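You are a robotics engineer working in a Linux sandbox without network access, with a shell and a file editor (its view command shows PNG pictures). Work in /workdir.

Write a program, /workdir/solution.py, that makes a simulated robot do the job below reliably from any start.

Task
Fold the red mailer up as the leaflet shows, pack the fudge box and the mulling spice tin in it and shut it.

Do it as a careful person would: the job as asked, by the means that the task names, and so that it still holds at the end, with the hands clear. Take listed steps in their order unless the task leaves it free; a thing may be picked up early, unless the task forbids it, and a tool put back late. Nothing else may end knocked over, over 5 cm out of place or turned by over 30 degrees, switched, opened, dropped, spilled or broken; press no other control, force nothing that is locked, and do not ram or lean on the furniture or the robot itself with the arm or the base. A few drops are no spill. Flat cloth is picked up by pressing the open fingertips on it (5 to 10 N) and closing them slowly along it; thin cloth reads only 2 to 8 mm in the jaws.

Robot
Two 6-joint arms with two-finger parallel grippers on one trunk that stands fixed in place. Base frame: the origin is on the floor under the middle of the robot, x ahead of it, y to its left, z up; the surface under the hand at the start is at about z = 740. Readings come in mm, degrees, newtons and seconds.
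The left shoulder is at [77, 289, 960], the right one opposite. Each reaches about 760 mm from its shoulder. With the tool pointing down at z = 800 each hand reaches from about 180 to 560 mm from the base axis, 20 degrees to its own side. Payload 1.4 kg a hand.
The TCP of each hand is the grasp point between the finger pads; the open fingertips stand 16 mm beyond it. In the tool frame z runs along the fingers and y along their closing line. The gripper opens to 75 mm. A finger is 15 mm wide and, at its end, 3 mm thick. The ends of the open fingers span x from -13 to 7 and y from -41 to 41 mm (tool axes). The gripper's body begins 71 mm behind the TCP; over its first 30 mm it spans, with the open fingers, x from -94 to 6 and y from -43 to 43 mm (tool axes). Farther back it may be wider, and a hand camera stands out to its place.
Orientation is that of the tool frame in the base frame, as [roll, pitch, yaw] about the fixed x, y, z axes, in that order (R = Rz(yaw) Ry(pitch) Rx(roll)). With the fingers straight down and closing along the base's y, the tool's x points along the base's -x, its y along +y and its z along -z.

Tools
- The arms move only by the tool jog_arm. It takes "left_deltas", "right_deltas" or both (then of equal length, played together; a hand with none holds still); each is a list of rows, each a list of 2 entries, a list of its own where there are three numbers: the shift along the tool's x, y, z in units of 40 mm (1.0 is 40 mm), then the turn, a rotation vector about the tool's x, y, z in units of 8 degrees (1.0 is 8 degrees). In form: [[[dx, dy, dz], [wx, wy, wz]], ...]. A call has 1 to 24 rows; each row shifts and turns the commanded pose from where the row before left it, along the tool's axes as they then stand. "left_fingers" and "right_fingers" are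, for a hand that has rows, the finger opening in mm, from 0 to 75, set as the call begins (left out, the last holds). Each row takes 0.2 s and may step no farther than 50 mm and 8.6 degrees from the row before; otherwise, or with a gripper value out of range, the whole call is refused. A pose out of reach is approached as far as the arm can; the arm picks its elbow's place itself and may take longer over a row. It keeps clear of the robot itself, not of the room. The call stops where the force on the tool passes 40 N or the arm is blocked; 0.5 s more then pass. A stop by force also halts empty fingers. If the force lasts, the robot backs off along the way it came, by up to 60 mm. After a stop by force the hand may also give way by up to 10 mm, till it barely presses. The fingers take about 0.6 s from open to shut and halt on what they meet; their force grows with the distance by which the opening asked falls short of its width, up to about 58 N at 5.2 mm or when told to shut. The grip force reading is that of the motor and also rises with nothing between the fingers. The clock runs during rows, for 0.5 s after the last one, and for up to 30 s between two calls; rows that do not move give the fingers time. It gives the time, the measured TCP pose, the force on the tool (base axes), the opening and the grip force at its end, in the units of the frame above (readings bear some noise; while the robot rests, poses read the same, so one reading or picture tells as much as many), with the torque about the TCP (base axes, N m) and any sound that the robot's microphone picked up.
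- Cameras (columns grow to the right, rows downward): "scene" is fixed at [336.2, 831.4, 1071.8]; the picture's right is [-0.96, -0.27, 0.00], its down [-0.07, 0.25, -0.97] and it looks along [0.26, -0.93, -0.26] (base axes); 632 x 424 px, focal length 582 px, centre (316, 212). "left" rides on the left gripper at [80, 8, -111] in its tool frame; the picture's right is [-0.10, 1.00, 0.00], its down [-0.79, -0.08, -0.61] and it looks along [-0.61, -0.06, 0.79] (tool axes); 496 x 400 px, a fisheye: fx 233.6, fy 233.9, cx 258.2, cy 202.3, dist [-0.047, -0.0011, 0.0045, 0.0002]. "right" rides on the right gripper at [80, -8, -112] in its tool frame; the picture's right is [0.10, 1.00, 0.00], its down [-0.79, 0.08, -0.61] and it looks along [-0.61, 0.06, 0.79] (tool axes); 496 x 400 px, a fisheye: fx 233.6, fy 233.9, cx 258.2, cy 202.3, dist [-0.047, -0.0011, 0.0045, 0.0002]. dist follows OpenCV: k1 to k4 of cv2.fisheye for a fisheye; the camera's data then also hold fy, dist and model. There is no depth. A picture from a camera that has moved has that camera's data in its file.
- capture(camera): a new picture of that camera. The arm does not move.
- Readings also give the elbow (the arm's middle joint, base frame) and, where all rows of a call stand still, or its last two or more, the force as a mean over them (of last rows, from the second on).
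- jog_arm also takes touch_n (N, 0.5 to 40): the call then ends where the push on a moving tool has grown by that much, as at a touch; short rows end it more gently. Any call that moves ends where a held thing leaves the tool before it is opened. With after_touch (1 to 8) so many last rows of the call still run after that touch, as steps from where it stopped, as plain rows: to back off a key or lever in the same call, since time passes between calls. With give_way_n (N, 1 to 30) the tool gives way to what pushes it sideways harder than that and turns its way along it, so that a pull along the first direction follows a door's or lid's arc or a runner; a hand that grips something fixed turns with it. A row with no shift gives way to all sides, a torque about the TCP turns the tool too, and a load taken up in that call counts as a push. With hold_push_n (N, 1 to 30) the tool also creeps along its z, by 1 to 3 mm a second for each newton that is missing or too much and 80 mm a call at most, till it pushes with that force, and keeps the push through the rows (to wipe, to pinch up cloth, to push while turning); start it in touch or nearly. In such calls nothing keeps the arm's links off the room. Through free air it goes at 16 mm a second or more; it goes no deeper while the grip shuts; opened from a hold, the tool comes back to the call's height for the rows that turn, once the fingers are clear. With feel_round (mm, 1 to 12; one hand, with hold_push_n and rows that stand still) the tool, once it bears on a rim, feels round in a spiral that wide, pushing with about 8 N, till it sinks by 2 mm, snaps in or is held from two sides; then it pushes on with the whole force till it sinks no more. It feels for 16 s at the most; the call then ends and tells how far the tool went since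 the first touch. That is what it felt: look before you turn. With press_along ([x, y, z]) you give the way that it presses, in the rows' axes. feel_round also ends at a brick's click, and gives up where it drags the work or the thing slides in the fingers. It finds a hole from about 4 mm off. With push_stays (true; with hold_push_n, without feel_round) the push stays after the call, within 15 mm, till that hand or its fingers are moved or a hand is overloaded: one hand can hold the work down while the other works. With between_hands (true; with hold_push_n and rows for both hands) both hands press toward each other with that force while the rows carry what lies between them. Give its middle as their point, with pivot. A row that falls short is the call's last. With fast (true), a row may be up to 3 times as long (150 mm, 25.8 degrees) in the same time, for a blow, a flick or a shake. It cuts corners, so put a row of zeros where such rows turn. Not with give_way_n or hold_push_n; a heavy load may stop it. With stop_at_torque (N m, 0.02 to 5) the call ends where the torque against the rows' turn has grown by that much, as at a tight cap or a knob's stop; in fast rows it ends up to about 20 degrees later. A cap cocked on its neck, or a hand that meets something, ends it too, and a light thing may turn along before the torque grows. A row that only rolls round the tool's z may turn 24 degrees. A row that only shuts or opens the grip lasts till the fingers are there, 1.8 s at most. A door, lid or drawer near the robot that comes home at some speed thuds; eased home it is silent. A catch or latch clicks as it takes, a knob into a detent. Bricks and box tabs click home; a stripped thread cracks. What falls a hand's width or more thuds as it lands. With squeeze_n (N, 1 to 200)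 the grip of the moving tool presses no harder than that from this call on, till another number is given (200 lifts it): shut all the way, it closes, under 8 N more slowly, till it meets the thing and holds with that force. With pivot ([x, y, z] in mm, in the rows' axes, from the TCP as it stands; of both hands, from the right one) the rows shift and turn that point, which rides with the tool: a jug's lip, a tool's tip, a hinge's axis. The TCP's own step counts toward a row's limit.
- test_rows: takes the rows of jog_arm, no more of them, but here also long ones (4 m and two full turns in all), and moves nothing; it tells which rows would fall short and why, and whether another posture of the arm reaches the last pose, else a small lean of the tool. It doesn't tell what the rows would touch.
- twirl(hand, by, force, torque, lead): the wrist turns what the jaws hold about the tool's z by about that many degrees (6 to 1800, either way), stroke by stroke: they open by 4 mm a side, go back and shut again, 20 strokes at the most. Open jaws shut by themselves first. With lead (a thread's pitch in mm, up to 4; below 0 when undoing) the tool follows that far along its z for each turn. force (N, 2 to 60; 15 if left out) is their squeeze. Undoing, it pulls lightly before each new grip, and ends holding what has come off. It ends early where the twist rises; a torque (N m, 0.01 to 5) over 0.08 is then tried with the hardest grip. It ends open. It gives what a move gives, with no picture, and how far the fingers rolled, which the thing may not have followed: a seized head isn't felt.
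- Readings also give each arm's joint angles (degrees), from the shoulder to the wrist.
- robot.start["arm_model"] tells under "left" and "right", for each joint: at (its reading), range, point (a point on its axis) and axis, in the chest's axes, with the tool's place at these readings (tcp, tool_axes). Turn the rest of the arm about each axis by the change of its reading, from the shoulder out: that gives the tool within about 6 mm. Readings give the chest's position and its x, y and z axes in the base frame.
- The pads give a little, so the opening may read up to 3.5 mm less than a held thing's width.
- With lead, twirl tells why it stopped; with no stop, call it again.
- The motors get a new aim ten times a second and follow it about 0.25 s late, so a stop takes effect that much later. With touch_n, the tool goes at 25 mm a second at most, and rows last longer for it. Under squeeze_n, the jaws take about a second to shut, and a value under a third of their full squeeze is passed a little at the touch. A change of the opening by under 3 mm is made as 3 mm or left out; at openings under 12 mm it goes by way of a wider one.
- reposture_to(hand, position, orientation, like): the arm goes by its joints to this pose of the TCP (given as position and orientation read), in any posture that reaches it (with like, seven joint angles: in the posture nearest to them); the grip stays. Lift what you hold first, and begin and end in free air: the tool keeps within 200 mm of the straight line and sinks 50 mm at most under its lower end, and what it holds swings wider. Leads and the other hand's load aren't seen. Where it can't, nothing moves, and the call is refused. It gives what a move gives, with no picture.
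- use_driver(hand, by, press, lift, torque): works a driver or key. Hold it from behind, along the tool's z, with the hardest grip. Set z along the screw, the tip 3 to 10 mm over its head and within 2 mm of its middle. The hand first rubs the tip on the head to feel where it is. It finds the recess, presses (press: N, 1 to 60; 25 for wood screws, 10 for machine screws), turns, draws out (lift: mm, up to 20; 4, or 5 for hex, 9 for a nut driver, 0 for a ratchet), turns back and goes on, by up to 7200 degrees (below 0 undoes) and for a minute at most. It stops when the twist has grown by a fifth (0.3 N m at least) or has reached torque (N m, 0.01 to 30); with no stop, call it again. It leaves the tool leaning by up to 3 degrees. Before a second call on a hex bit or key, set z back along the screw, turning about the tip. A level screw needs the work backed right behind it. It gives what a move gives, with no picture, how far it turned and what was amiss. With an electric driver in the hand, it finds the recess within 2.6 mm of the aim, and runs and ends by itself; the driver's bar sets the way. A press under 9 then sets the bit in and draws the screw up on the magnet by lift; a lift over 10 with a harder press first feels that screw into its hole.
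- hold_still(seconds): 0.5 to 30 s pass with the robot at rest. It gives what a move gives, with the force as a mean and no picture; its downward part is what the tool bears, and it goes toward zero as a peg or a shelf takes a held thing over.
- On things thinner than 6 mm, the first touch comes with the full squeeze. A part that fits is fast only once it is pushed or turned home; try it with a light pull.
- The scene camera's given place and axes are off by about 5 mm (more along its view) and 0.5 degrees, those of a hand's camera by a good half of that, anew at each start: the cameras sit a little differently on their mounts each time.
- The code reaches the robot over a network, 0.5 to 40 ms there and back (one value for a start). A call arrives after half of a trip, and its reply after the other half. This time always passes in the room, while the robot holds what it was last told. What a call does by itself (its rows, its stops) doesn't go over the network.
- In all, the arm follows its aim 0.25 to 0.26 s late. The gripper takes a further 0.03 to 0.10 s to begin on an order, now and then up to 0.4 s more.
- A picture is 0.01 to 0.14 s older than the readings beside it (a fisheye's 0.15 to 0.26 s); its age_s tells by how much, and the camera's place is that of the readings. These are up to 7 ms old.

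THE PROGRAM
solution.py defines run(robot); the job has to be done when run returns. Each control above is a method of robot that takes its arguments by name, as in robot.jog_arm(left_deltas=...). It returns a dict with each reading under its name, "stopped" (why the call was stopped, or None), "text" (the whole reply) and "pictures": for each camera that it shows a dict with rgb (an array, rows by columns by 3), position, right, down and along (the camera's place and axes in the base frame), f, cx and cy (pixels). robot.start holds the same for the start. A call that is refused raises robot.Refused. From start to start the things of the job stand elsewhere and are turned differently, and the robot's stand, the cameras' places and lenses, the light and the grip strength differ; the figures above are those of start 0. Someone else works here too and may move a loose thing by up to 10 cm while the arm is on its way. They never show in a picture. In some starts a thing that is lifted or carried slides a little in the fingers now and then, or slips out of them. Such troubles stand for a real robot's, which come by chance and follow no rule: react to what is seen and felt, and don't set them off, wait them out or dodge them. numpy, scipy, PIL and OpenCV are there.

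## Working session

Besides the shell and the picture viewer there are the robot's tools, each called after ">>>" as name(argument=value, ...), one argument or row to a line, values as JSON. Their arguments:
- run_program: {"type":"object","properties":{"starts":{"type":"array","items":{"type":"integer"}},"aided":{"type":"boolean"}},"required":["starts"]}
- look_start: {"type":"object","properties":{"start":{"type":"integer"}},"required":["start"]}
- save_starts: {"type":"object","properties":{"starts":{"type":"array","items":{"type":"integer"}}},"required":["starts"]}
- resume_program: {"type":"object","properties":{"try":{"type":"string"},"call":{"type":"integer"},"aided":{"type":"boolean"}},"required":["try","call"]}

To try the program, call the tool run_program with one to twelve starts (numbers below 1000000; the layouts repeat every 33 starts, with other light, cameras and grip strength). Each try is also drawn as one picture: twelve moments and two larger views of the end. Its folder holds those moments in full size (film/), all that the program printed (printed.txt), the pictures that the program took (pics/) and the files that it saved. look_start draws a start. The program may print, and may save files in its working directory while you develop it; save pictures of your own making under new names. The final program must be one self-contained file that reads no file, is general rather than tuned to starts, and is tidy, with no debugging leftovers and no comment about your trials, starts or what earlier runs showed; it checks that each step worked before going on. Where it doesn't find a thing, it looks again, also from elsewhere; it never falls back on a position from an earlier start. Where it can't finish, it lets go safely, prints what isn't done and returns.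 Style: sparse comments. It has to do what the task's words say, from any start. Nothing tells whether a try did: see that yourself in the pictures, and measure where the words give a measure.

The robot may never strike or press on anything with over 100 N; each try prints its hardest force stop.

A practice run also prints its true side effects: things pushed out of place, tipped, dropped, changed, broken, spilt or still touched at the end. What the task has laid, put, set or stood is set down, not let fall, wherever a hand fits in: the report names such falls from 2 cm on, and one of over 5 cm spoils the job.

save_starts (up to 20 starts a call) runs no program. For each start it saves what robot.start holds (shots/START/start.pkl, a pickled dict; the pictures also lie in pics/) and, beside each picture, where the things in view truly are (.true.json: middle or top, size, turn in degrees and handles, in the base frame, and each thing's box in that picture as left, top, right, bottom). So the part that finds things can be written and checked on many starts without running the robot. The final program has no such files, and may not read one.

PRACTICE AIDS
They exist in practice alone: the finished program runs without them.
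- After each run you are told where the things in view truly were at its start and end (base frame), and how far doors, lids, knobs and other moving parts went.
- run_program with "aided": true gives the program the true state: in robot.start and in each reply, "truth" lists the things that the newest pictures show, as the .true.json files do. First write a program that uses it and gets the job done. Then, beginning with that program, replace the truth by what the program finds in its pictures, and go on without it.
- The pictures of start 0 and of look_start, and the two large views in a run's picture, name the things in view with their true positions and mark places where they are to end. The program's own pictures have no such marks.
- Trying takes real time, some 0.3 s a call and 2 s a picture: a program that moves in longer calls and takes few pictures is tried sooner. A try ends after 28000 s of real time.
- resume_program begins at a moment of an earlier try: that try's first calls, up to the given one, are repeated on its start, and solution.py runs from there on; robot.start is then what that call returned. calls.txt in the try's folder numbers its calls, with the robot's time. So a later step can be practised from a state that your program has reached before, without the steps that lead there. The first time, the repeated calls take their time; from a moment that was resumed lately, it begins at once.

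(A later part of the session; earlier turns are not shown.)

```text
truly, at the start (base frame, mm): red mailer middle [406.0, 78.0, 741.0], turned -74.0 degrees; fudge box middle [277.0, 409.0, 749.0], turned -10.0 degrees; red mailer inside top [410.0, 79.0, 743.0], turned -74.0 degrees; mulling spice tin middle [468.0, -221.0, 749.0], turned 7.0 degrees; red mailer left inner wall middle [351.0, 264.0, 741.0], turned to 0.0 degrees (shut 90.0, open 0.0); red mailer left wall top middle [361.0, 232.0, 741.0], turned to 0.0 degrees (shut 90.0, open 0.0); red mailer left outer wall middle [371.0, 198.0, 741.0], turned to -0.0 degrees (shut 90.0, open 0.0); red mailer left front ear middle [291.0, 164.0, 741.0], turned to -0.0 degrees (shut 90.0, open 0.0); red mailer left back ear middle [457.0, 213.0, 741.0], turned to 0.0 degrees (shut 90.0, open 0.0); red mailer front wall middle [322.0, 53.0, 741.0], turned to 0.0 degrees (shut 90.0, open 0.0); red mailer left lid wing middle [544.0, 229.0, 741.0], turned to 0.0 degrees (shut 90.0, open 0.0); red mailer back wall middle [491.0, 103.0, 741.0], turned to -0.0 degrees (shut 90.0, open 0.0); red mailer lid middle [574.0, 128.0, 741.0], turned to -0.0 degrees (shut 90.0, open 0.0); red mailer right front ear middle [356.0, -57.0, 741.0], turned to -0.0 degrees (shut 90.0, open 0.0); red mailer right outer wall middle [442.0, -42.0, 741.0], turned to -0.0 degrees (shut 90.0, open 0.0); red mailer right back ear middle [522.0, -7.0, 741.0], turned to 0.0 degrees (shut 90.0, open 0.0)
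truly, at the end (base frame, mm): red mailer middle [402.0, 5.0, 741.0], turned -90.0 degrees; fudge box middle [405.0, 3.0, 752.0], turned -89.0 degrees; red mailer inside top [406.0, 5.0, 743.0], turned -90.0 degrees; mulling spice tin middle [404.0, 2.0, 770.0], turned 90.0 degrees; red mailer left wall top middle [402.0, 95.0, 805.0], turned to 88.8 degrees (shut 90.0, open 0.0); red mailer right wall top middle [402.0, -85.0, 805.0], turned to 90.4 degrees (shut 90.0, open 0.0); red mailer left outer wall middle [402.0, 99.0, 773.0], turned to 89.6 degrees (shut 90.0, open 0.0); red mailer right outer wall middle [402.0, -88.0, 773.0], turned to 89.6 degrees (shut 90.0, open 0.0); red mailer left inner wall middle [402.0, 92.0, 774.0], turned to 90.5 degrees (shut 90.0, open 0.0); red mailer right inner wall middle [402.0, -81.0, 773.0], turned to 89.0 degrees (shut 90.0, open 0.0); red mailer left lid wing middle [403.0, 86.0, 779.0], turned to 94.2 degrees (shut 90.0, open 0.0); red mailer front wall middle [346.0, 5.0, 773.0], turned to 89.3 degrees (shut 90.0, open 0.0); red mailer tuck flap middle [349.0, 5.0, 772.0], turned to 88.3 degrees (shut 90.0, open 0.0); red mailer lid middle [403.0, 5.0, 802.0], turned to 91.3 degrees (shut 90.0, open 0.0); red mailer back wall middle [458.0, 5.0, 773.0], turned to 91.1 degrees (shut 90.0, open 0.0)
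truly, parts that move: red mailer left inner wall turns from 90 (shut) to 0 (open) degrees: 0 at the start, 0 to 109.9 on the way, 90.5 at the end; red mailer left wall top turns from 90 (shut) to 0 (open) degrees: 0 at the start, -0.1 to 90.1 on the way, 88.8 at the end; red mailer left outer wall turns from 90 (shut) to 0 (open) degrees: -0 at the start, -0 to 90.4 on the way, 89.6 at the end; red mailer left front ear turns from 90 (shut) to 0 (open) degrees: -0 at the start, -9.4 to 172 on the way, 89.5 at the end; red mailer left back ear turns from 90 (shut) to 0 (open) degrees: 0 at the start, -67.1 to 157.8 on the way, 89.5 at the end; red mailer front wall turns from 90 (shut) to 0 (open) degrees: 0 at the start, -0.1 to 142.2 on the way, 89.3 at the end; red mailer left lid wing turns from 90 (shut) to 0 (open) degrees: 0 at the start, 0 to 172 on the way, 94.2 at the end; red mailer back wall turns from 90 (shut) to 0 (open) degrees: -0 at the start, -0 to 158.3 on the way, 91.1 at the end
DONE

start 47: the program ran to its end; ended at 742 s after 431 calls; force stops 0; side effects: none; picture: runs/086_start47/film.png
truly, at the start (base frame, mm): red mailer middle [438.0, -72.0, 741.0], turned -73.0 degrees; fudge box middle [408.0, 343.0, 749.0], turned -82.0 degrees; red mailer inside top [442.0, -70.0, 743.0], turned -73.0 degrees; mulling spice tin middle [352.0, -353.0, 749.0], turned 19.0 degrees; red mailer left front ear middle [322.0, 13.0, 741.0], turned to -0.0 degrees (shut 90.0, open 0.0); red mailer left wall top middle [392.0, 81.0, 741.0], turned to 0.0 degrees (shut 90.0, open 0.0); red mailer left inner wall middle [382.0, 114.0, 741.0], turned to 0.0 degrees (shut 90.0, open 0.0); red mailer left outer wall middle [402.0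, 48.0, 741.0], turned to -0.0 degrees (shut 90.0, open 0.0); red mailer front wall middle [354.0, -97.0, 741.0], turned to 0.0 degrees (shut 90.0, open 0.0); red mailer left back ear middle [488.0, 63.0, 741.0], turned to 0.0 degrees (shut 90.0, open 0.0); red mailer back wall middle [523.0, -46.0, 741.0], turned to -0.0 degrees (shut 90.0, open 0.0); red mailer right front ear middle [389.0, -207.0, 741.0], turned to -0.0 degrees (shut 90.0, open 0.0); red mailer left lid wing middle [575.0, 80.0, 741.0], turned to 0.0 degrees (shut 90.0, open 0.0); red mailer right inner wall middle [495.0, -257.0, 741.0], turned to 0.0 degrees (shut 90.0, open 0.0); red mailer right outer wall middle [475.0, -191.0, 741.0], turned to -0.0 degrees (shut 90.0, open 0.0); red mailer right wall top middle [485.0, -225.0, 741.0], turned to 0.0 degrees (shut 90.0, open 0.0)
truly, at the end (base frame, mm): red mailer middle [389.0, 6.0, 741.0], turned -91.0 degrees; fudge box middle [391.0, 5.0, 752.0], turned -92.0 degrees; red mailer inside top [393.0, 6.0, 743.0], turned -91.0 degrees; mulling spice tin middle [389.0, 10.0, 770.0], turned 88.0 degrees; red mailer right wall top middle [387.0, -84.0, 804.0], turned to 90.7 degrees (shut 90.0, open 0.0); red mailer left wall top middle [390.0, 96.0, 805.0], turned to 89.5 degrees (shut 90.0, open 0.0); red mailer right outer wall middle [387.0, -87.0, 773.0], turned to 89.6 degrees (shut 90.0, open 0.0); red mailer left outer wall middle [390.0, 100.0, 773.0], turned to 89.6 degrees (shut 90.0, open 0.0); red mailer right inner wall middle [387.0, -80.0, 773.0], turned to 88.7 degrees (shut 90.0, open 0.0); red mailer left inner wall middle [390.0, 93.0, 774.0], turned to 89.9 degrees (shut 90.0, open 0.0); red mailer left lid wing middle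 [391.0, 86.0, 779.0], turned to 94.3 degrees (shut 90.0, open 0.0); red mailer lid middle [389.0, 6.0, 802.0], turned to 91.2 degrees (shut 90.0, open 0.0); red mailer front wall middle [332.0, 7.0, 773.0], turned to 89.2 degrees (shut 90.0, open 0.0); red mailer tuck flap middle [335.0, 7.0, 772.0], turned to 88.4 degrees (shut 90.0, open 0.0); red mailer back wall middle [444.0, 5.0, 773.0], turned to 91.2 degrees (shut 90.0, open 0.0)
truly, parts that move: red mailer left front ear turns from 90 (shut) to 0 (open) degrees: -0 at the start, -9.6 to 172 on the way, 89.5 at the end; red mailer left wall top turns from 90 (shut) to 0 (open) degrees: 0 at the start, -0.1 to 90.8 on the way, 89.5 at the end; red mailer left inner wall turns from 90 (shut) to 0 (open) degrees: 0 at the start, 0 to 109.8 on the way, 89.9 at the end; red mailer left outer wall turns from 90 (shut) to 0 (open) degrees: -0 at the start, -0 to 90.4 on the way, 89.6 at the end; red mailer front wall turns from 90 (shut) to 0 (open) degrees: 0 at the start, 0 to 142.4 on the way, 89.2 at the end; red mailer left back ear turns from 90 (shut) to 0 (open) degrees: 0 at the start, -71.8 to 159.9 on the way, 89.5 at the end; red mailer back wall turns from 90 (shut) to 0 (open) degrees: -0 at the start, -0 to 159.4 on the way, 91.2 at the end; red mailer right front ear turns from 90 (shut) to 0 (open) degrees: -0 at the start, -9.6 to 172 on the way, 89.5 at the end
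DONE

start 48: the program ran to its end; ended at 785 s after 455 calls; force stops 0; side effects: none; picture: runs/086_start48/film.png
truly, at the start (base frame, mm): red mailer middle [435.0, -56.0, 741.0], turned -91.0 degrees; fudge box middle [579.0, 220.0, 749.0], turned 36.0 degrees; red mailer inside top [439.0, -56.0, 743.0], turned -91.0 degrees; mulling spice tin middle [390.0, -390.0, 749.0], turned 119.0 degrees; red mailer right inner wall middle [431.0, -250.0, 741.0], turned to 0.0 degrees (shut 90.0, open 0.0); red mailer left inner wall middle [439.0, 138.0, 741.0], turned to 0.0 degrees (shut 90.0, open 0.0); red mailer right wall top middle [432.0, -216.0, 741.0], turned to 0.0 degrees (shut 90.0, open 0.0); red mailer left wall top middle [438.0, 104.0, 741.0], turned to 0.0 degrees (shut 90.0, open 0.0); red mailer left front ear middle [351.0, 60.0, 741.0], turned to -0.0 degrees (shut 90.0, open 0.0); red mailer right front ear middle [346.0, -170.0, 741.0], turned to -0.0 degrees (shut 90.0, open 0.0)
truly, at the end (base frame, mm): red mailer middle [392.0, 1.0, 741.0], turned -92.0 degrees; fudge box middle [395.0, 1.0, 752.0], turned -92.0 degrees; red mailer inside top [396.0, 1.0, 743.0], turned -92.0 degrees; mulling spice tin middle [394.0, 2.0, 770.0], turned -92.0 degrees; red mailer right wall top middle [389.0, -89.0, 805.0], turned to 89.5 degrees (shut 90.0, open 0.0); red mailer left wall top middle [395.0, 91.0, 805.0], turned to 88.2 degrees (shut 90.0, open 0.0); red mailer right outer wall middle [389.0, -92.0, 773.0], turned to 89.6 degrees (shut 90.0, open 0.0); red mailer left outer wall middle [395.0, 95.0, 773.0], turned to 89.6 degrees (shut 90.0, open 0.0); red mailer right inner wall middle [389.0, -85.0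, 774.0], turned to 89.9 degrees (shut 90.0, open 0.0); red mailer left inner wall middle [395.0, 88.0, 774.0], turned to 91.1 degrees (shut 90.0, open 0.0); red mailer left lid wing middle [396.0, 82.0, 779.0], turned to 93.3 degrees (shut 90.0, open 0.0); red mailer front wall middle [335.0, 3.0, 773.0], turned to 89.2 degrees (shut 90.0, open 0.0); red mailer tuck flap middle [338.0, 3.0, 772.0], turned to 88.4 degrees (shut 90.0, open 0.0); red mailer lid middle [392.0, 1.0, 802.0], turned to 91.2 degrees (shut 90.0, open 0.0); red mailer back wall middle [448.0, -1.0, 773.0], turned to 91.2 degrees (shut 90.0, open 0.0)
truly, parts that move: red mailer right inner wall turns from 90 (shut) to 0 (open) degrees: 0 at the start, 0 to 109.7 on the way, 89.9 at the end; red mailer left inner wall turns from 90 (shut) to 0 (open) degrees: 0 at the start, -0.1 to 110.5 on the way, 91.1 at the end; red mailer right wall top turns from 90 (shut) to 0 (open) degrees: 0 at the start, -0.1 to 99.1 on the way, 89.5 at the end; red mailer left wall top turns from 90 (shut) to 0 (open) degrees: 0 at the start, -0.1 to 90 on the way, 88.2 at the end; red mailer left front ear turns from 90 (shut) to 0 (open) degrees: -0 at the start, -11.3 to 172 on the way, 89.5 at the end; red mailer right front ear turns from 90 (shut) to 0 (open) degrees: -0 at the start, -11.3 to 172 on the way, 89.5 at the end; red mailer left outer wall turns from 90 (shut) to 0 (open) degrees: -0 at the start, -0 to 90.4 on the way, 89.6 at the end; red mailer left back ear turns from 90 (shut) to 0 (open) degrees: 0 at the start, -65.9 to 158.7 on the way, 89.5 at the end
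DONE

start 49: the program ran to its end; ended at 714 s after 422 calls; force stops 0; side effects: none; picture: runs/086_start49/film.png
truly, at the start (base frame, mm): red mailer middle [288.0, 16.0, 741.0], turned -71.0 degrees; fudge box middle [371.0, 303.0, 749.0], turned 10.0 degrees; red mailer inside top [292.0, 18.0, 743.0], turned -71.0 degrees; mulling spice tin middle [404.0, -293.0, 749.0], turned -68.0 degrees; red mailer left back ear middle [334.0, 153.0, 741.0], turned to 0.0 degrees (shut 90.0, open 0.0); red mailer left outer wall middle [248.0, 135.0, 741.0], turned to -0.0 degrees (shut 90.0, open 0.0); red mailer left wall top middle [237.0, 168.0, 741.0], turned to 0.0 degrees (shut 90.0, open 0.0); red mailer right outer wall middle [328.0, -102.0, 741.0], turned to -0.0 degrees (shut 90.0, open 0.0); red mailer right wall top middle [339.0, -135.0, 741.0], turned to 0.0 degrees (shut 90.0, open 0.0); red mailer right inner wall middle [350.0, -168.0, 741.0], turned to 0.0 degrees (shut 90.0, open 0.0); red mailer right front ear middle [243.0, -120.0, 741.0], turned to -0.0 degrees (shut 90.0, open 0.0); red mailer back wall middle [372.0, 45.0, 741.0], turned to -0.0 degrees (shut 90.0, open 0.0); red mailer left inner wall middle [226.0, 200.0, 741.0], turned to 0.0 degrees (shut 90.0, open 0.0); red mailer left lid wing middle [420.0, 172.0, 741.0], turned to 0.0 degrees (shut 90.0, open 0.0); red mailer right back ear middle [407.0, -65.0, 741.0], turned to 0.0 degrees (shut 90.0, open 0.0); red mailer left front ear middle [169.0, 98.0, 741.0], turned to -0.0 degrees (shut 90.0, open 0.0)
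truly, at the end (base frame, mm): red mailer middle [396.0, -5.0, 741.0], turned -91.0 degrees; fudge box middle [398.0, -5.0, 752.0], turned -90.0 degrees; red mailer inside top [400.0, -5.0, 743.0], turned -91.0 degrees; mulling spice tin middle [396.0, -8.0, 770.0], turned 88.0 degrees; red mailer right wall top middle [395.0, -95.0, 805.0], turned to 90.3 degrees (shut 90.0, open 0.0); red mailer left wall top middle [397.0, 85.0, 805.0], turned to 89.7 degrees (shut 90.0, open 0.0); red mailer right front ear middle [363.0, -95.0, 772.0], turned to 89.5 degrees (shut 90.0, open 0.0); red mailer right outer wall middle [395.0, -99.0, 773.0], turned to 89.6 degrees (shut 90.0, open 0.0); red mailer left outer wall middle [397.0, 88.0, 773.0], turned to 89.6 degrees (shut 90.0, open 0.0); red mailer right inner wall middle [395.0, -92.0, 773.0], turned to 89.1 degrees (shut 90.0, open 0.0); red mailer left inner wall middle [397.0, 81.0, 774.0], turned to 89.6 degrees (shut 90.0, open 0.0); red mailer left lid wing middle [398.0, 75.0, 779.0], turned to 94.2 degrees (shut 90.0, open 0.0); red mailer front wall middle [339.0, -4.0, 773.0], turned to 89.2 degrees (shut 90.0, open 0.0); red mailer tuck flap middle [342.0, -4.0, 772.0], turned to 88.3 degrees (shut 90.0, open 0.0); red mailer lid middle [396.0, -5.0, 802.0], turned to 91.3 degrees (shut 90.0, open 0.0); red mailer back wall middle [452.0, -6.0, 773.0], turned to 91.1 degrees (shut 90.0, open 0.0)
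truly, parts that move: red mailer left back ear turns from 90 (shut) to 0 (open) degrees: 0 at the start, -70.9 to 160.6 on the way, 89.5 at the end; red mailer left outer wall turns from 90 (shut) to 0 (open) degrees: -0 at the start, -0 to 90.4 on the way, 89.6 at the end; red mailer left wall top turns from 90 (shut) to 0 (open) degrees: 0 at the start, -0.1 to 92.2 on the way, 89.7 at the end; red mailer right outer wall turns from 90 (shut) to 0 (open) degrees: -0 at the start, -0 to 90.4 on the way, 89.6 at the end; red mailer right wall top turns from 90 (shut) to 0 (open) degrees: 0 at the start, 0 to 99.3 on the way, 90.3 at the end; red mailer right inner wall turns from 90 (shut) to 0 (open) degrees: 0 at the start, 0 to 98.8 on the way, 89.1 at the end; red mailer right front ear turns from 90 (shut) to 0 (open) degrees: -0 at the start, -9.4 to 172 on the way, 89.5 at the end; red mailer back wall turns from 90 (shut) to 0 (open) degrees: -0 at the start, -0 to 159.2 on the way, 91.1 at the end
DONE

start 50: the program ran to its end; ended at 744 s after 430 calls; force stops 0; side effects: none; picture: runs/086_start50/film.png
truly, at the start (base frame, mm): red mailer middle [406.0, -27.0, 741.0], turned -52.0 degrees; fudge box middle [382.0, 317.0, 749.0], turned 80.0 degrees; red mailer inside top [409.0, -24.0, 743.0], turned -52.0 degrees; mulling spice tin middle [506.0, -385.0, 749.0], turned 130.0 degrees; red mailer left inner wall middle [286.0, 126.0, 741.0], turned to 0.0 degrees (shut 90.0, open 0.0); red mailer left wall top middle [307.0, 99.0, 741.0], turned to 0.0 degrees (shut 90.0, open 0.0); red mailer left outer wall middle [328.0, 72.0, 741.0], turned to -0.0 degrees (shut 90.0, open 0.0); red mailer left back ear middle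 [403.0, 117.0, 741.0], turned to 0.0 degrees (shut 90.0, open 0.0); red mailer left front ear middle [266.0, 10.0, 741.0], turned to -0.0 degrees (shut 90.0, open 0.0); red mailer left lid wing middle [478.0, 164.0, 741.0], turned to 0.0 degrees (shut 90.0, open 0.0); red mailer back wall middle [475.0, 28.0, 741.0], turned to -0.0 degrees (shut 90.0, open 0.0); red mailer front wall middle [337.0, -81.0, 741.0], turned to 0.0 degrees (shut 90.0, open 0.0); red mailer lid middle [543.0, 81.0, 741.0], turned to -0.0 degrees (shut 90.0, open 0.0); red mailer tuck flap middle [608.0, 132.0, 741.0], turned to -0.0 degrees (shut 90.0, open 0.0); red mailer right back ear middle [545.0, -64.0, 741.0], turned to 0.0 degrees (shut 90.0, open 0.0); red mailer right outer wall middle [483.0, -125.0, 741.0], turned to -0.0 degrees (shut 90.0, open 0.0)
truly, at the end (base frame, mm): red mailer middle [398.0, -1.0, 741.0], turned -91.0 degrees; fudge box middle [399.0, -1.0, 752.0], turned 89.0 degrees; red mailer inside top [402.0, -1.0, 743.0], turned -91.0 degrees; mulling spice tin middle [396.0, -3.0, 770.0], turned -91.0 degrees; red mailer right wall top middle [397.0, -91.0, 804.0], turned to 90.5 degrees (shut 90.0, open 0.0); red mailer left wall top middle [399.0, 90.0, 804.0], turned to 90.5 degrees (shut 90.0, open 0.0); red mailer right outer wall middle [397.0, -94.0, 773.0], turned to 89.6 degrees (shut 90.0, open 0.0); red mailer right inner wall middle [397.0, -87.0, 773.0], turned to 88.9 degrees (shut 90.0, open 0.0); red mailer left outer wall middle [399.0, 93.0, 773.0], turned to 89.6 degrees (shut 90.0, open 0.0); red mailer left inner wall middle [399.0, 86.0, 773.0], turned to 88.8 degrees (shut 90.0, open 0.0); red mailer left lid wing middle [400.0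, 80.0, 779.0], turned to 94.3 degrees (shut 90.0, open 0.0); red mailer front wall middle [341.0, 0.0, 773.0], turned to 89.2 degrees (shut 90.0, open 0.0); red mailer lid middle [399.0, -1.0, 802.0], turned to 91.2 degrees (shut 90.0, open 0.0); red mailer tuck flap middle [344.0, 0.0, 772.0], turned to 88.4 degrees (shut 90.0, open 0.0); red mailer back wall middle [454.0, -1.0, 773.0], turned to 91.2 degrees (shut 90.0, open 0.0)
truly, parts that move: red mailer left inner wall turns from 90 (shut) to 0 (open) degrees: 0 at the start, 0 to 108.4 on the way, 88.8 at the end; red mailer left wall top turns from 90 (shut) to 0 (open) degrees: 0 at the start, 0 to 95.1 on the way, 90.5 at the end; red mailer left outer wall turns from 90 (shut) to 0 (open) degrees: -0 at the start, -0 to 90.4 on the way, 89.6 at the end; red mailer left back ear turns from 90 (shut) to 0 (open) degrees: 0 at the start, -71.6 to 161.1 on the way, 89.5 at the end; red mailer left front ear turns from 90 (shut) to 0 (open) degrees: -0 at the start, -9.8 to 172 on the way, 89.5 at the end; red mailer left lid wing turns from 90 (shut) to 0 (open) degrees: 0 at the start, 0 to 172 on the way, 94.3 at the end; red mailer back wall turns from 90 (shut) to 0 (open) degrees: -0 at the start, -0 to 159.3 on the way, 91.2 at the end; red mailer front wall turns from 90 (shut) to 0 (open) degrees: 0 at the start, 0 to 142.3 on the way, 89.2 at the end
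DONE

start 53: the program ran to its end; ended at 1172 s after 565 calls; force stops 0; side effects: none; picture: runs/086_start53/film.png
truly, at the start (base frame, mm): red mailer middle [409.0, 15.0, 741.0], turned -121.0 degrees; fudge box middle [673.0, 166.0, 749.0], turned 125.0 degrees; red mailer inside top [413.0, 13.0, 743.0], turned -121.0 degrees; mulling spice tin middle [547.0, -276.0, 749.0], turned -19.0 degrees; red mailer right inner wall middle [308.0, -151.0, 741.0], turned to 0.0 degrees (shut 90.0, open 0.0); red mailer left front ear middle [395.0, 158.0, 741.0], turned to -0.0 degrees (shut 90.0, open 0.0); red mailer right wall top middle [326.0, -122.0, 741.0], turned to 0.0 degrees (shut 90.0, open 0.0); red mailer left inner wall middle [510.0, 181.0, 741.0], turned to 0.0 degrees (shut 90.0, open 0.0); red mailer right back ear middle [423.0, -128.0, 741.0], turned to 0.0 degrees (shut 90.0, open 0.0)
truly, at the end (base frame, mm): red mailer middle [411.0, -2.0, 741.0], turned -90.0 degrees; fudge box middle [393.0, 169.0, 749.0], turned 87.0 degrees; red mailer inside top [415.0, -2.0, 743.0], turned -90.0 degrees; mulling spice tin middle [409.0, -479.0, 749.0], turned 0.0 degrees; red mailer right wall top middle [410.0, -92.0, 804.0], turned to 91.3 degrees (shut 90.0, open 0.0); red mailer right lid wing middle [480.0, -107.0, 858.0], turned to 0.0 degrees (shut 90.0, open 0.0); red mailer left wall top middle [411.0, 88.0, 805.0], turned to 90.1 degrees (shut 90.0, open 0.0); red mailer left lid wing middle [481.0, 103.0, 858.0], turned to -0.0 degrees (shut 90.0, open 0.0); red mailer right outer wall middle [410.0, -95.0, 773.0], turned to 89.6 degrees (shut 90.0, open 0.0); red mailer left outer wall middle [411.0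, 92.0, 773.0], turned to 89.6 degrees (shut 90.0, open 0.0); red mailer right inner wall middle [410.0, -88.0, 773.0], turned to 88.0 degrees (shut 90.0, open 0.0); red mailer left inner wall middle [411.0, 85.0, 774.0], turned to 89.3 degrees (shut 90.0, open 0.0); red mailer front wall middle [354.0, -2.0, 773.0], turned to 90.3 degrees (shut 90.0, open 0.0); red mailer lid middle [480.0, -2.0, 858.0], turned to -12.0 degrees (shut 90.0, open 0.0); red mailer tuck flap middle [499.0, -2.0, 939.0], turned to 0.3 degrees (shut 90.0, open 0.0); red mailer back wall middle [468.0, -2.0, 773.0], turned to 89.1 degrees (shut 90.0, open 0.0)
truly, parts that move: red mailer right inner wall turns from 90 (shut) to 0 (open) degrees: 0 at the start, 0 to 100 on the way, 88 at the end; red mailer left front ear turns from 90 (shut) to 0 (open) degrees: -0 at the start, -9.4 to 172 on the way, 89.5 at the end; red mailer right wall top turns from 90 (shut) to 0 (open) degrees: 0 at the start, 0 to 99.2 on the way, 91.3 at the end; red mailer left inner wall turns from 90 (shut) to 0 (open) degrees: 0 at the start, 0 to 109.7 on the way, 89.3 at the end; red mailer right back ear turns from 90 (shut) to 0 (open) degrees: 0 at the start, -76.5 to 168.2 on the way, 89.5 at the end; red mailer left wall top turns from 90 (shut) to 0 (open) degrees: 0 at the start, 0 to 98.3 on the way, 90.1 at the end; red mailer left outer wall turns from 90 (shut) to 0 (open) degrees: -0 at the start, -0.4 to 90.4 on the way, 89.6 at the end; red mailer front wall turns from 90 (shut) to 0 (open) degrees: 0 at the start, 0 to 142 on the way, 90.3 at the end
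GAVE UP pack the two things the fudge box does not get into the mailer

start 54: the program ran to its end; ended at 745 s after 429 calls; force stops 0; side effects: none; picture: runs/086_start54/film.png
truly, at the start (base frame, mm): red mailer middle [329.0, 63.0, 741.0], turned -110.0 degrees; fudge box middle [459.0, 344.0, 749.0], turned 77.0 degrees; red mailer inside top [332.0, 61.0, 743.0], turned -110.0 degrees; mulling spice tin middle [395.0, -332.0, 749.0], turned 81.0 degrees; red mailer right inner wall middle [262.0, -120.0, 741.0], turned to 0.0 degrees (shut 90.0, open 0.0); red mailer right wall top middle [274.0, -88.0, 741.0], turned to 0.0 degrees (shut 90.0, open 0.0); red mailer right outer wall middle [286.0, -55.0, 741.0], turned to -0.0 degrees (shut 90.0, open 0.0); red mailer right back ear middle [371.0, -75.0, 741.0], turned to 0.0 degrees (shut 90.0, open 0.0); red mailer right lid wing middle [457.0, -96.0, 741.0], turned to 0.0 degrees (shut 90.0, open 0.0); red mailer right front ear middle [208.0, -16.0, 741.0], turned to -0.0 degrees (shut 90.0, open 0.0); red mailer back wall middle [412.0, 32.0, 741.0], turned to -0.0 degrees (shut 90.0, open 0.0); red mailer lid middle [493.0, 3.0, 741.0], turned to -0.0 degrees (shut 90.0, open 0.0); red mailer front wall middle [246.0, 93.0, 741.0], turned to 0.0 degrees (shut 90.0, open 0.0); red mailer tuck flap middle [570.0, -25.0, 741.0], turned to -0.0 degrees (shut 90.0, open 0.0); red mailer left back ear middle [449.0, 141.0, 741.0], turned to 0.0 degrees (shut 90.0, open 0.0); red mailer left outer wall middle [371.0, 180.0, 741.0], turned to -0.0 degrees (shut 90.0, open 0.0)
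truly, at the end (base frame, mm): red mailer middle [391.0, -4.0, 741.0], turned -90.0 degrees; fudge box middle [394.0, 0.0, 752.0], turned 90.0 degrees; red mailer inside top [395.0, -4.0, 743.0], turned -90.0 degrees; mulling spice tin middle [393.0, -7.0, 770.0], turned -91.0 degrees; red mailer right wall top middle [390.0, -94.0, 805.0], turned to 89.9 degrees (shut 90.0, open 0.0); red mailer left wall top middle [392.0, 87.0, 805.0], turned to 89.5 degrees (shut 90.0, open 0.0); red mailer right outer wall middle [390.0, -97.0, 773.0], turned to 89.6 degrees (shut 90.0, open 0.0); red mailer right inner wall middle [390.0, -90.0, 774.0], turned to 89.5 degrees (shut 90.0, open 0.0); red mailer left outer wall middle [392.0, 90.0, 773.0], turned to 89.6 degrees (shut 90.0, open 0.0); red mailer left inner wall middle [392.0, 83.0, 774.0], turned to 89.8 degrees (shut 90.0, open 0.0); red mailer left lid wing middle [393.0, 77.0, 779.0], turned to 94.5 degrees (shut 90.0, open 0.0); red mailer lid middle [391.0, -4.0, 802.0], turned to 91.2 degrees (shut 90.0, open 0.0); red mailer front wall middle [334.0, -3.0, 773.0], turned to 89.2 degrees (shut 90.0, open 0.0); red mailer tuck flap middle [337.0, -3.0, 772.0], turned to 88.4 degrees (shut 90.0, open 0.0); red mailer back wall middle [447.0, -4.0, 773.0], turned to 91.2 degrees (shut 90.0, open 0.0)
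truly, parts that move: red mailer right inner wall turns from 90 (shut) to 0 (open) degrees: 0 at the start, 0 to 107.1 on the way, 89.5 at the end; red mailer right wall top turns from 90 (shut) to 0 (open) degrees: 0 at the start, -0.1 to 99.3 on the way, 89.9 at the end; red mailer right outer wall turns from 90 (shut) to 0 (open) degrees: -0 at the start, -0 to 90.4 on the way, 89.6 at the end; red mailer right back ear turns from 90 (shut) to 0 (open) degrees: 0 at the start, -77 to 170.8 on the way, 89.5 at the end; red mailer right lid wing turns from 90 (shut) to 0 (open) degrees: 0 at the start, 0 to 172 on the way, 93.7 at the end; red mailer right front ear turns from 90 (shut) to 0 (open) degrees: -0 at the start, -8.3 to 172 on the way, 89.5 at the end; red mailer back wall turns from 90 (shut) to 0 (open) degrees: -0 at the start, -0 to 160.9 on the way, 91.2 at the end; red mailer lid turns from 90 (shut) to 0 (open) degrees: -0 at the start, -32 to 91.2 on the way, 91.2 at the end
DONE

start 55: the program ran to its end; ended at 766 s after 442 calls; force stops 0; side effects: none; picture: runs/086_start55/film.png
truly, at the start (base frame, mm): red mailer middle [369.0, 4.0, 741.0], turned -116.0 degrees; fudge box middle [386.0, 382.0, 749.0], turned -163.0 degrees; red mailer inside top [372.0, 2.0, 743.0], turned -116.0 degrees; mulling spice tin middle [512.0, -288.0, 749.0], turned 61.0 degrees; red mailer right inner wall middle [284.0, -171.0, 741.0], turned to 0.0 degrees (shut 90.0, open 0.0); red mailer right wall top middle [299.0, -140.0, 741.0], turned to 0.0 degrees (shut 90.0, open 0.0); red mailer right back ear middle [397.0, -138.0, 741.0], turned to 0.0 degrees (shut 90.0, open 0.0); red mailer right outer wall middle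 [314.0, -109.0, 741.0], turned to -0.0 degrees (shut 90.0, open 0.0); red mailer left front ear middle [341.0, 145.0, 741.0], turned to -0.0 degrees (shut 90.0, open 0.0); red mailer right lid wing middle [480.0, -167.0, 741.0], turned to 0.0 degrees (shut 90.0, open 0.0); red mailer left inner wall middle [453.0, 178.0, 741.0], turned to 0.0 degrees (shut 90.0, open 0.0); red mailer left wall top middle [439.0, 147.0, 741.0], turned to 0.0 degrees (shut 90.0, open 0.0)
truly, at the end (base frame, mm): red mailer middle [407.0, -5.0, 741.0], turned -91.0 degrees; fudge box middle [408.0, -11.0, 752.0], turned 89.0 degrees; red mailer inside top [411.0, -5.0, 743.0], turned -91.0 degrees; mulling spice tin middle [405.0, -10.0, 770.0], turned 88.0 degrees; red mailer right wall top middle [405.0, -95.0, 805.0], turned to 89.9 degrees (shut 90.0, open 0.0); red mailer left wall top middle [408.0, 85.0, 805.0], turned to 88.7 degrees (shut 90.0, open 0.0); red mailer right outer wall middle [405.0, -99.0, 773.0], turned to 89.6 degrees (shut 90.0, open 0.0); red mailer right inner wall middle [405.0, -92.0, 774.0], turned to 89.4 degrees (shut 90.0, open 0.0); red mailer left outer wall middle [408.0, 88.0, 773.0], turned to 89.6 degrees (shut 90.0, open 0.0); red mailer left inner wall middle [408.0, 81.0, 774.0], turned to 90.6 degrees (shut 90.0, open 0.0); red mailer left lid wing middle [409.0, 75.0, 779.0], turned to 95.2 degrees (shut 90.0, open 0.0); red mailer lid middle [407.0, -5.0, 802.0], turned to 91.2 degrees (shut 90.0, open 0.0); red mailer front wall middle [350.0, -4.0, 773.0], turned to 89.2 degrees (shut 90.0, open 0.0); red mailer tuck flap middle [353.0, -4.0, 772.0], turned to 88.4 degrees (shut 90.0, open 0.0); red mailer back wall middle [462.0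, -6.0, 773.0], turned to 91.2 degrees (shut 90.0, open 0.0)
truly, parts that move: red mailer right inner wall turns from 90 (shut) to 0 (open) degrees: 0 at the start, 0 to 102 on the way, 89.4 at the end; red mailer right wall top turns from 90 (shut) to 0 (open) degrees: 0 at the start, -0.1 to 99.3 on the way, 89.9 at the end; red mailer right back ear turns from 90 (shut) to 0 (open) degrees: 0 at the start, -67.5 to 166.9 on the way, 89.5 at the end; red mailer right outer wall turns from 90 (shut) to 0 (open) degrees: -0 at the start, -0 to 90.4 on the way, 89.6 at the end; red mailer left front ear turns from 90 (shut) to 0 (open) degrees: -0 at the start, -9 to 172 on the way, 89.5 at the end; red mailer right lid wing turns from 90 (shut) to 0 (open) degrees: 0 at the start, 0 to 172 on the way, 94.4 at the end; red mailer left inner wall turns from 90 (shut) to 0 (open) degrees: 0 at the start, 0 to 111.4 on the way, 90.6 at the end; red mailer left wall top turns from 90 (shut) to 0 (open) degrees: 0 at the start, 0 to 90.1 on the way, 88.7 at the end
DONE

start 34: the program ran to its end; ended at 721 s after 416 calls; force stops 1, the hardest at 44 N; side effects: none; picture: runs/086_start34/film.png
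truly, at the start (base frame, mm): red mailer middle [428.0, 37.0, 741.0], turned -15.0 degrees; fudge box middle [311.0, 364.0, 749.0], turned -174.0 degrees; red mailer inside top [429.0, 41.0, 743.0], turned -15.0 degrees; mulling spice tin middle [390.0, -237.0, 749.0], turned -66.0 degrees; red mailer left front ear middle [294.0, -16.0, 741.0], turned to -0.0 degrees (shut 90.0, open 0.0); red mailer front wall middle [405.0, -48.0, 741.0], turned to 0.0 degrees (shut 90.0, open 0.0); red mailer left back ear middle [340.0, 151.0, 741.0], turned to 0.0 degrees (shut 90.0, open 0.0); red mailer left outer wall middle [307.0, 70.0, 741.0], turned to -0.0 degrees (shut 90.0, open 0.0); red mailer left wall top middle [274.0, 79.0, 741.0], turned to 0.0 degrees (shut 90.0, open 0.0); red mailer left inner wall middle [241.0, 88.0, 741.0], turned to 0.0 degrees (shut 90.0, open 0.0); red mailer left lid wing middle [373.0, 233.0, 741.0], turned to 0.0 degrees (shut 90.0, open 0.0); red mailer right front ear middle [516.0, -77.0, 741.0], turned to -0.0 degrees (shut 90.0, open 0.0); red mailer back wall middle [451.0, 122.0, 741.0], turned to -0.0 degrees (shut 90.0, open 0.0); red mailer lid middle [474.0, 205.0, 741.0], turned to -0.0 degrees (shut 90.0, open 0.0); red mailer right outer wall middle [549.0, 4.0, 741.0], turned to -0.0 degrees (shut 90.0, open 0.0); red mailer right wall top middle [582.0, -5.0, 741.0], turned to 0.0 degrees (shut 90.0, open 0.0)
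truly, at the end (base frame, mm): red mailer middle [391.0, -1.0, 741.0], turned -91.0 degrees; red mailer inside top [395.0, -1.0, 743.0], turned -91.0 degrees; mulling spice tin middle [391.0, -10.0, 770.0], turned 89.0 degrees; red mailer right wall top middle [390.0, -92.0, 805.0], turned to 90.4 degrees (shut 90.0, open 0.0); red mailer left wall top middle [391.0, 89.0, 804.0], turned to 91.5 degrees (shut 90.0, open 0.0); red mailer right outer wall middle [390.0, -95.0, 773.0], turned to 89.6 degrees (shut 90.0, open 0.0); red mailer right inner wall middle [390.0, -88.0, 773.0], turned to 89.0 degrees (shut 90.0, open 0.0); red mailer right lid wing middle [391.0, -82.0, 779.0], turned to 93.9 degrees (shut 90.0, open 0.0); red mailer left outer wall middle [391.0, 92.0, 773.0], turned to 89.6 degrees (shut 90.0, open 0.0); red mailer left inner wall middle [391.0, 85.0, 773.0], turned to 87.8 degrees (shut 90.0, open 0.0); red mailer left lid wing middle [392.0, 79.0, 779.0], turned to 94.1 degrees (shut 90.0, open 0.0); red mailer lid middle [391.0, -1.0, 802.0], turned to 91.2 degrees (shut 90.0, open 0.0); red mailer front wall middle [334.0, -1.0, 773.0], turned to 89.2 degrees (shut 90.0, open 0.0); red mailer tuck flap middle [337.0, -1.0, 772.0], turned to 88.4 degrees (shut 90.0, open 0.0); red mailer back wall middle [446.0, -2.0, 773.0], turned to 91.2 degrees (shut 90.0, open 0.0)
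truly, parts that move: red mailer left front ear turns from 90 (shut) to 0 (open) degrees: -0 at the start, -9.6 to 172 on the way, 89.5 at the end; red mailer front wall turns from 90 (shut) to 0 (open) degrees: 0 at the start, 0 to 142.1 on the way, 89.2 at the end; red mailer left back ear turns from 90 (shut) to 0 (open) degrees: 0 at the start, -74.2 to 161.3 on the way, 89.5 at the end; red mailer left outer wall turns from 90 (shut) to 0 (open) degrees: -0 at the start, -0 to 90.4 on the way, 89.6 at the end; red mailer left wall top turns from 90 (shut) to 0 (open) degrees: 0 at the start, 0 to 92.7 on the way, 91.5 at the end; red mailer left inner wall turns from 90 (shut) to 0 (open) degrees: 0 at the start, 0 to 110.4 on the way, 87.8 at the end; red mailer left lid wing turns from 90 (shut) to 0 (open) degrees: 0 at the start, 0 to 172 on the way, 94.1 at the end; red mailer right front ear turns from 90 (shut) to 0 (open) degrees: -0 at the start, -9.6 to 172 on the way, 89.5 at the end
DONE
```

```bash
cd /workdir && python dev/sm.py 086 | cut -c1-420
```

```text
086_start34 s:16 sba:38 lob:57 lfw:83 fbw:113 ffw:130 fre:165 fle:189 {228 (left hand): the force on the tool passed} fls:233 frs:271 pb:303 ft:317 fw:380 s:415
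     shut 086_start34 415 t=715 cpu=53  [390 -3 -91] B=91 F=89 lbe=90 lfe=90 li=88 lw=94 lo=90 lt=92 L=91 rbe=90 rfe=90 ri=89 rw=94 ro=90 rt=90 T=88
     DONE
086_start35 s:18 sba:47 lob:84 lfw:105 fbw:135 ffw:151 fre:184 fle:211 fls:251 frs:292 pb:343 ft:355 fw:417 s:454
     shut 086_start35 454 t=804 cpu=59  [396 1 -91] B=91 F=89 lbe=90 lfe=90 li=90 lw=94 lo=90 lt=89 L=91 rbe=90 rfe=90 ri=90 rw=95 ro=90 rt=90 T=88
     DONE
086_start41 s:26 sba:51 lob:88 lfw:110 fbw:140 ffw:157 fre:192 fle:216 fls:259 frs:300 pb:333 ft:346 fw:405 s:442
     shut 086_start41 442 t=758 cpu=56  [400 3 -90] B=91 F=89 lbe=90 lfe=90 li=90 lw=95 lo=90 lt=90 L=91 rbe=90 rfe=90 ri=89 rw=94 ro=90 rt=90 T=88
     DONE
086_start42 s:20 sba:42 lob:79 lfw:101 fbw:132 ffw:149 fre:179 fle:206 fls:243 frs:283 pb:309 ft:325 fw:385 s:419
     shut 086_start42 419 t=745 cpu=54  [399 -3 -94] B=91 F=89 lbe=90 lfe=90 li=88 lw=94 lo=90 lt=91 L=91 rbe=90 rfe=90 ri=89 rw=94 ro=90 rt=90 T=88
     DONE
086_start46 s:16 sba:39 lob:67 lfw:90 fbw:138 ffw:155 fre:189 fle:213 fls:249 frs:291 pb:326 ft:342 fw:401 s:435
     shut 086_start46 435 t=766 cpu=56  [401 0 -90] B=91 F=89 lbe=90 lfe=90 li=90 lw=94 lo=90 lt=89 L=91 rbe=90 rfe=90 ri=89 rw=95 ro=90 rt=90 T=88
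     DONE
086_start47 s:19 sba:45 lob:83 lfw:108 fbw:138 ffw:155 fre:188 fle:213 fls:250 frs:287 pb:323 ft:336 fw:398 s:430
     shut 086_start47 430 t=736 cpu=55  [390 -1 -93] B=91 F=89 lbe=90 lfe=90 li=90 lw=94 lo=90 lt=90 L=91 rbe=90 rfe=90 ri=89 rw=95 ro=90 rt=91 T=88
     DONE
086_start48 s:19 sba:43 lob:80 lfw:108 fbw:156 ffw:173 fre:208 fle:231 fls:271 frs:316 pb:344 ft:358 fw:419 s:454
     shut 086_start48 454 t=779 cpu=56  [390 2 -92] B=91 F=89 lbe=90 lfe=90 li=91 lw=93 lo=90 lt=88 L=91 rbe=90 rfe=90 ri=90 rw=94 ro=90 rt=90 T=88
     DONE
086_start49 s:16 sba:54 lob:82 lfw:93 fbw:122 ffw:139 fre:169 fle:195 fls:241 frs:282 pb:313 ft:327 fw:387 s:421
     shut 086_start49 421 t=711 cpu=53  [402 -1 -91] B=91 F=89 lbe=90 lfe=90 li=90 lw=94 lo=90 lt=90 L=91 rbe=90 rfe=90 ri=89 rw=94 ro=90 rt=90 T=88
     DONE
086_start50 s:20 sba:45 lob:73 lfw:98 fbw:128 ffw:145 fre:176 fle:203 fls:243 frs:284 pb:320 ft:336 fw:397 s:429
     shut 086_start50 429 t=738 cpu=53  [402 -4 -91] B=91 F=89 lbe=90 lfe=90 li=89 lw=94 lo=90 lt=90 L=91 rbe=90 rfe=90 ri=89 rw=94 ro=90 rt=90 T=88
     DONE
086_start53 s:20 sba:42 lob:88 lfw:114 fbw:145 ffw:162 fre:191 fle:218 fls:258 frs:297 
   TROUBLE the fudge box does not get into the mailer
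   
   TROUBLE the fudge box does not get into the mailer
   
   TROUBLE the fudge box does not get into the mailer
   GAVE UP pack the two things the fudge box does not get into the mailer
     fold_right_side 086_start53 297 t=495 cpu=34  [404 -1 -90] B=89 F=90 lbe=90 lfe=90 li=89 lo=90 lt=90 L=-12 rbe=90 rfe=90 ri=88 ro=90 rt=91
     GAVE UP pack the two things the fudge box does not get into the mailer
086_start54 s:20 sba:45 lob:73 lfw:100 fbw:133 ffw:150 fre:183 fle:208 fls:245 frs:284 pb:320 ft:336 fw:396 s:428
     shut 086_start54 428 t=738 cpu=54  [390 -3 -91] B=91 F=89 lbe=90 lfe=90 li=90 lw=94 lo=90 lt=90 L=91 rbe=90 rfe=90 ri=90 rw=94 ro=90 rt=90 T=88
     DONE
086_start55 s:20 sba:45 lob:82 lfw:107 fbw:136 ffw:153 fre:182 fle:205 fls:259 frs:299 pb:330 ft:344 fw:405 s:441
     shut 086_start55 441 t=761 cpu=55  [398 -2 -91] B=91 F=89 lbe=90 lfe=90 li=91 lw=95 lo=90 lt=89 L=91 rbe=90 rfe=90 ri=89 rw=94 ro=90 rt=90 T=88
     DONE
```

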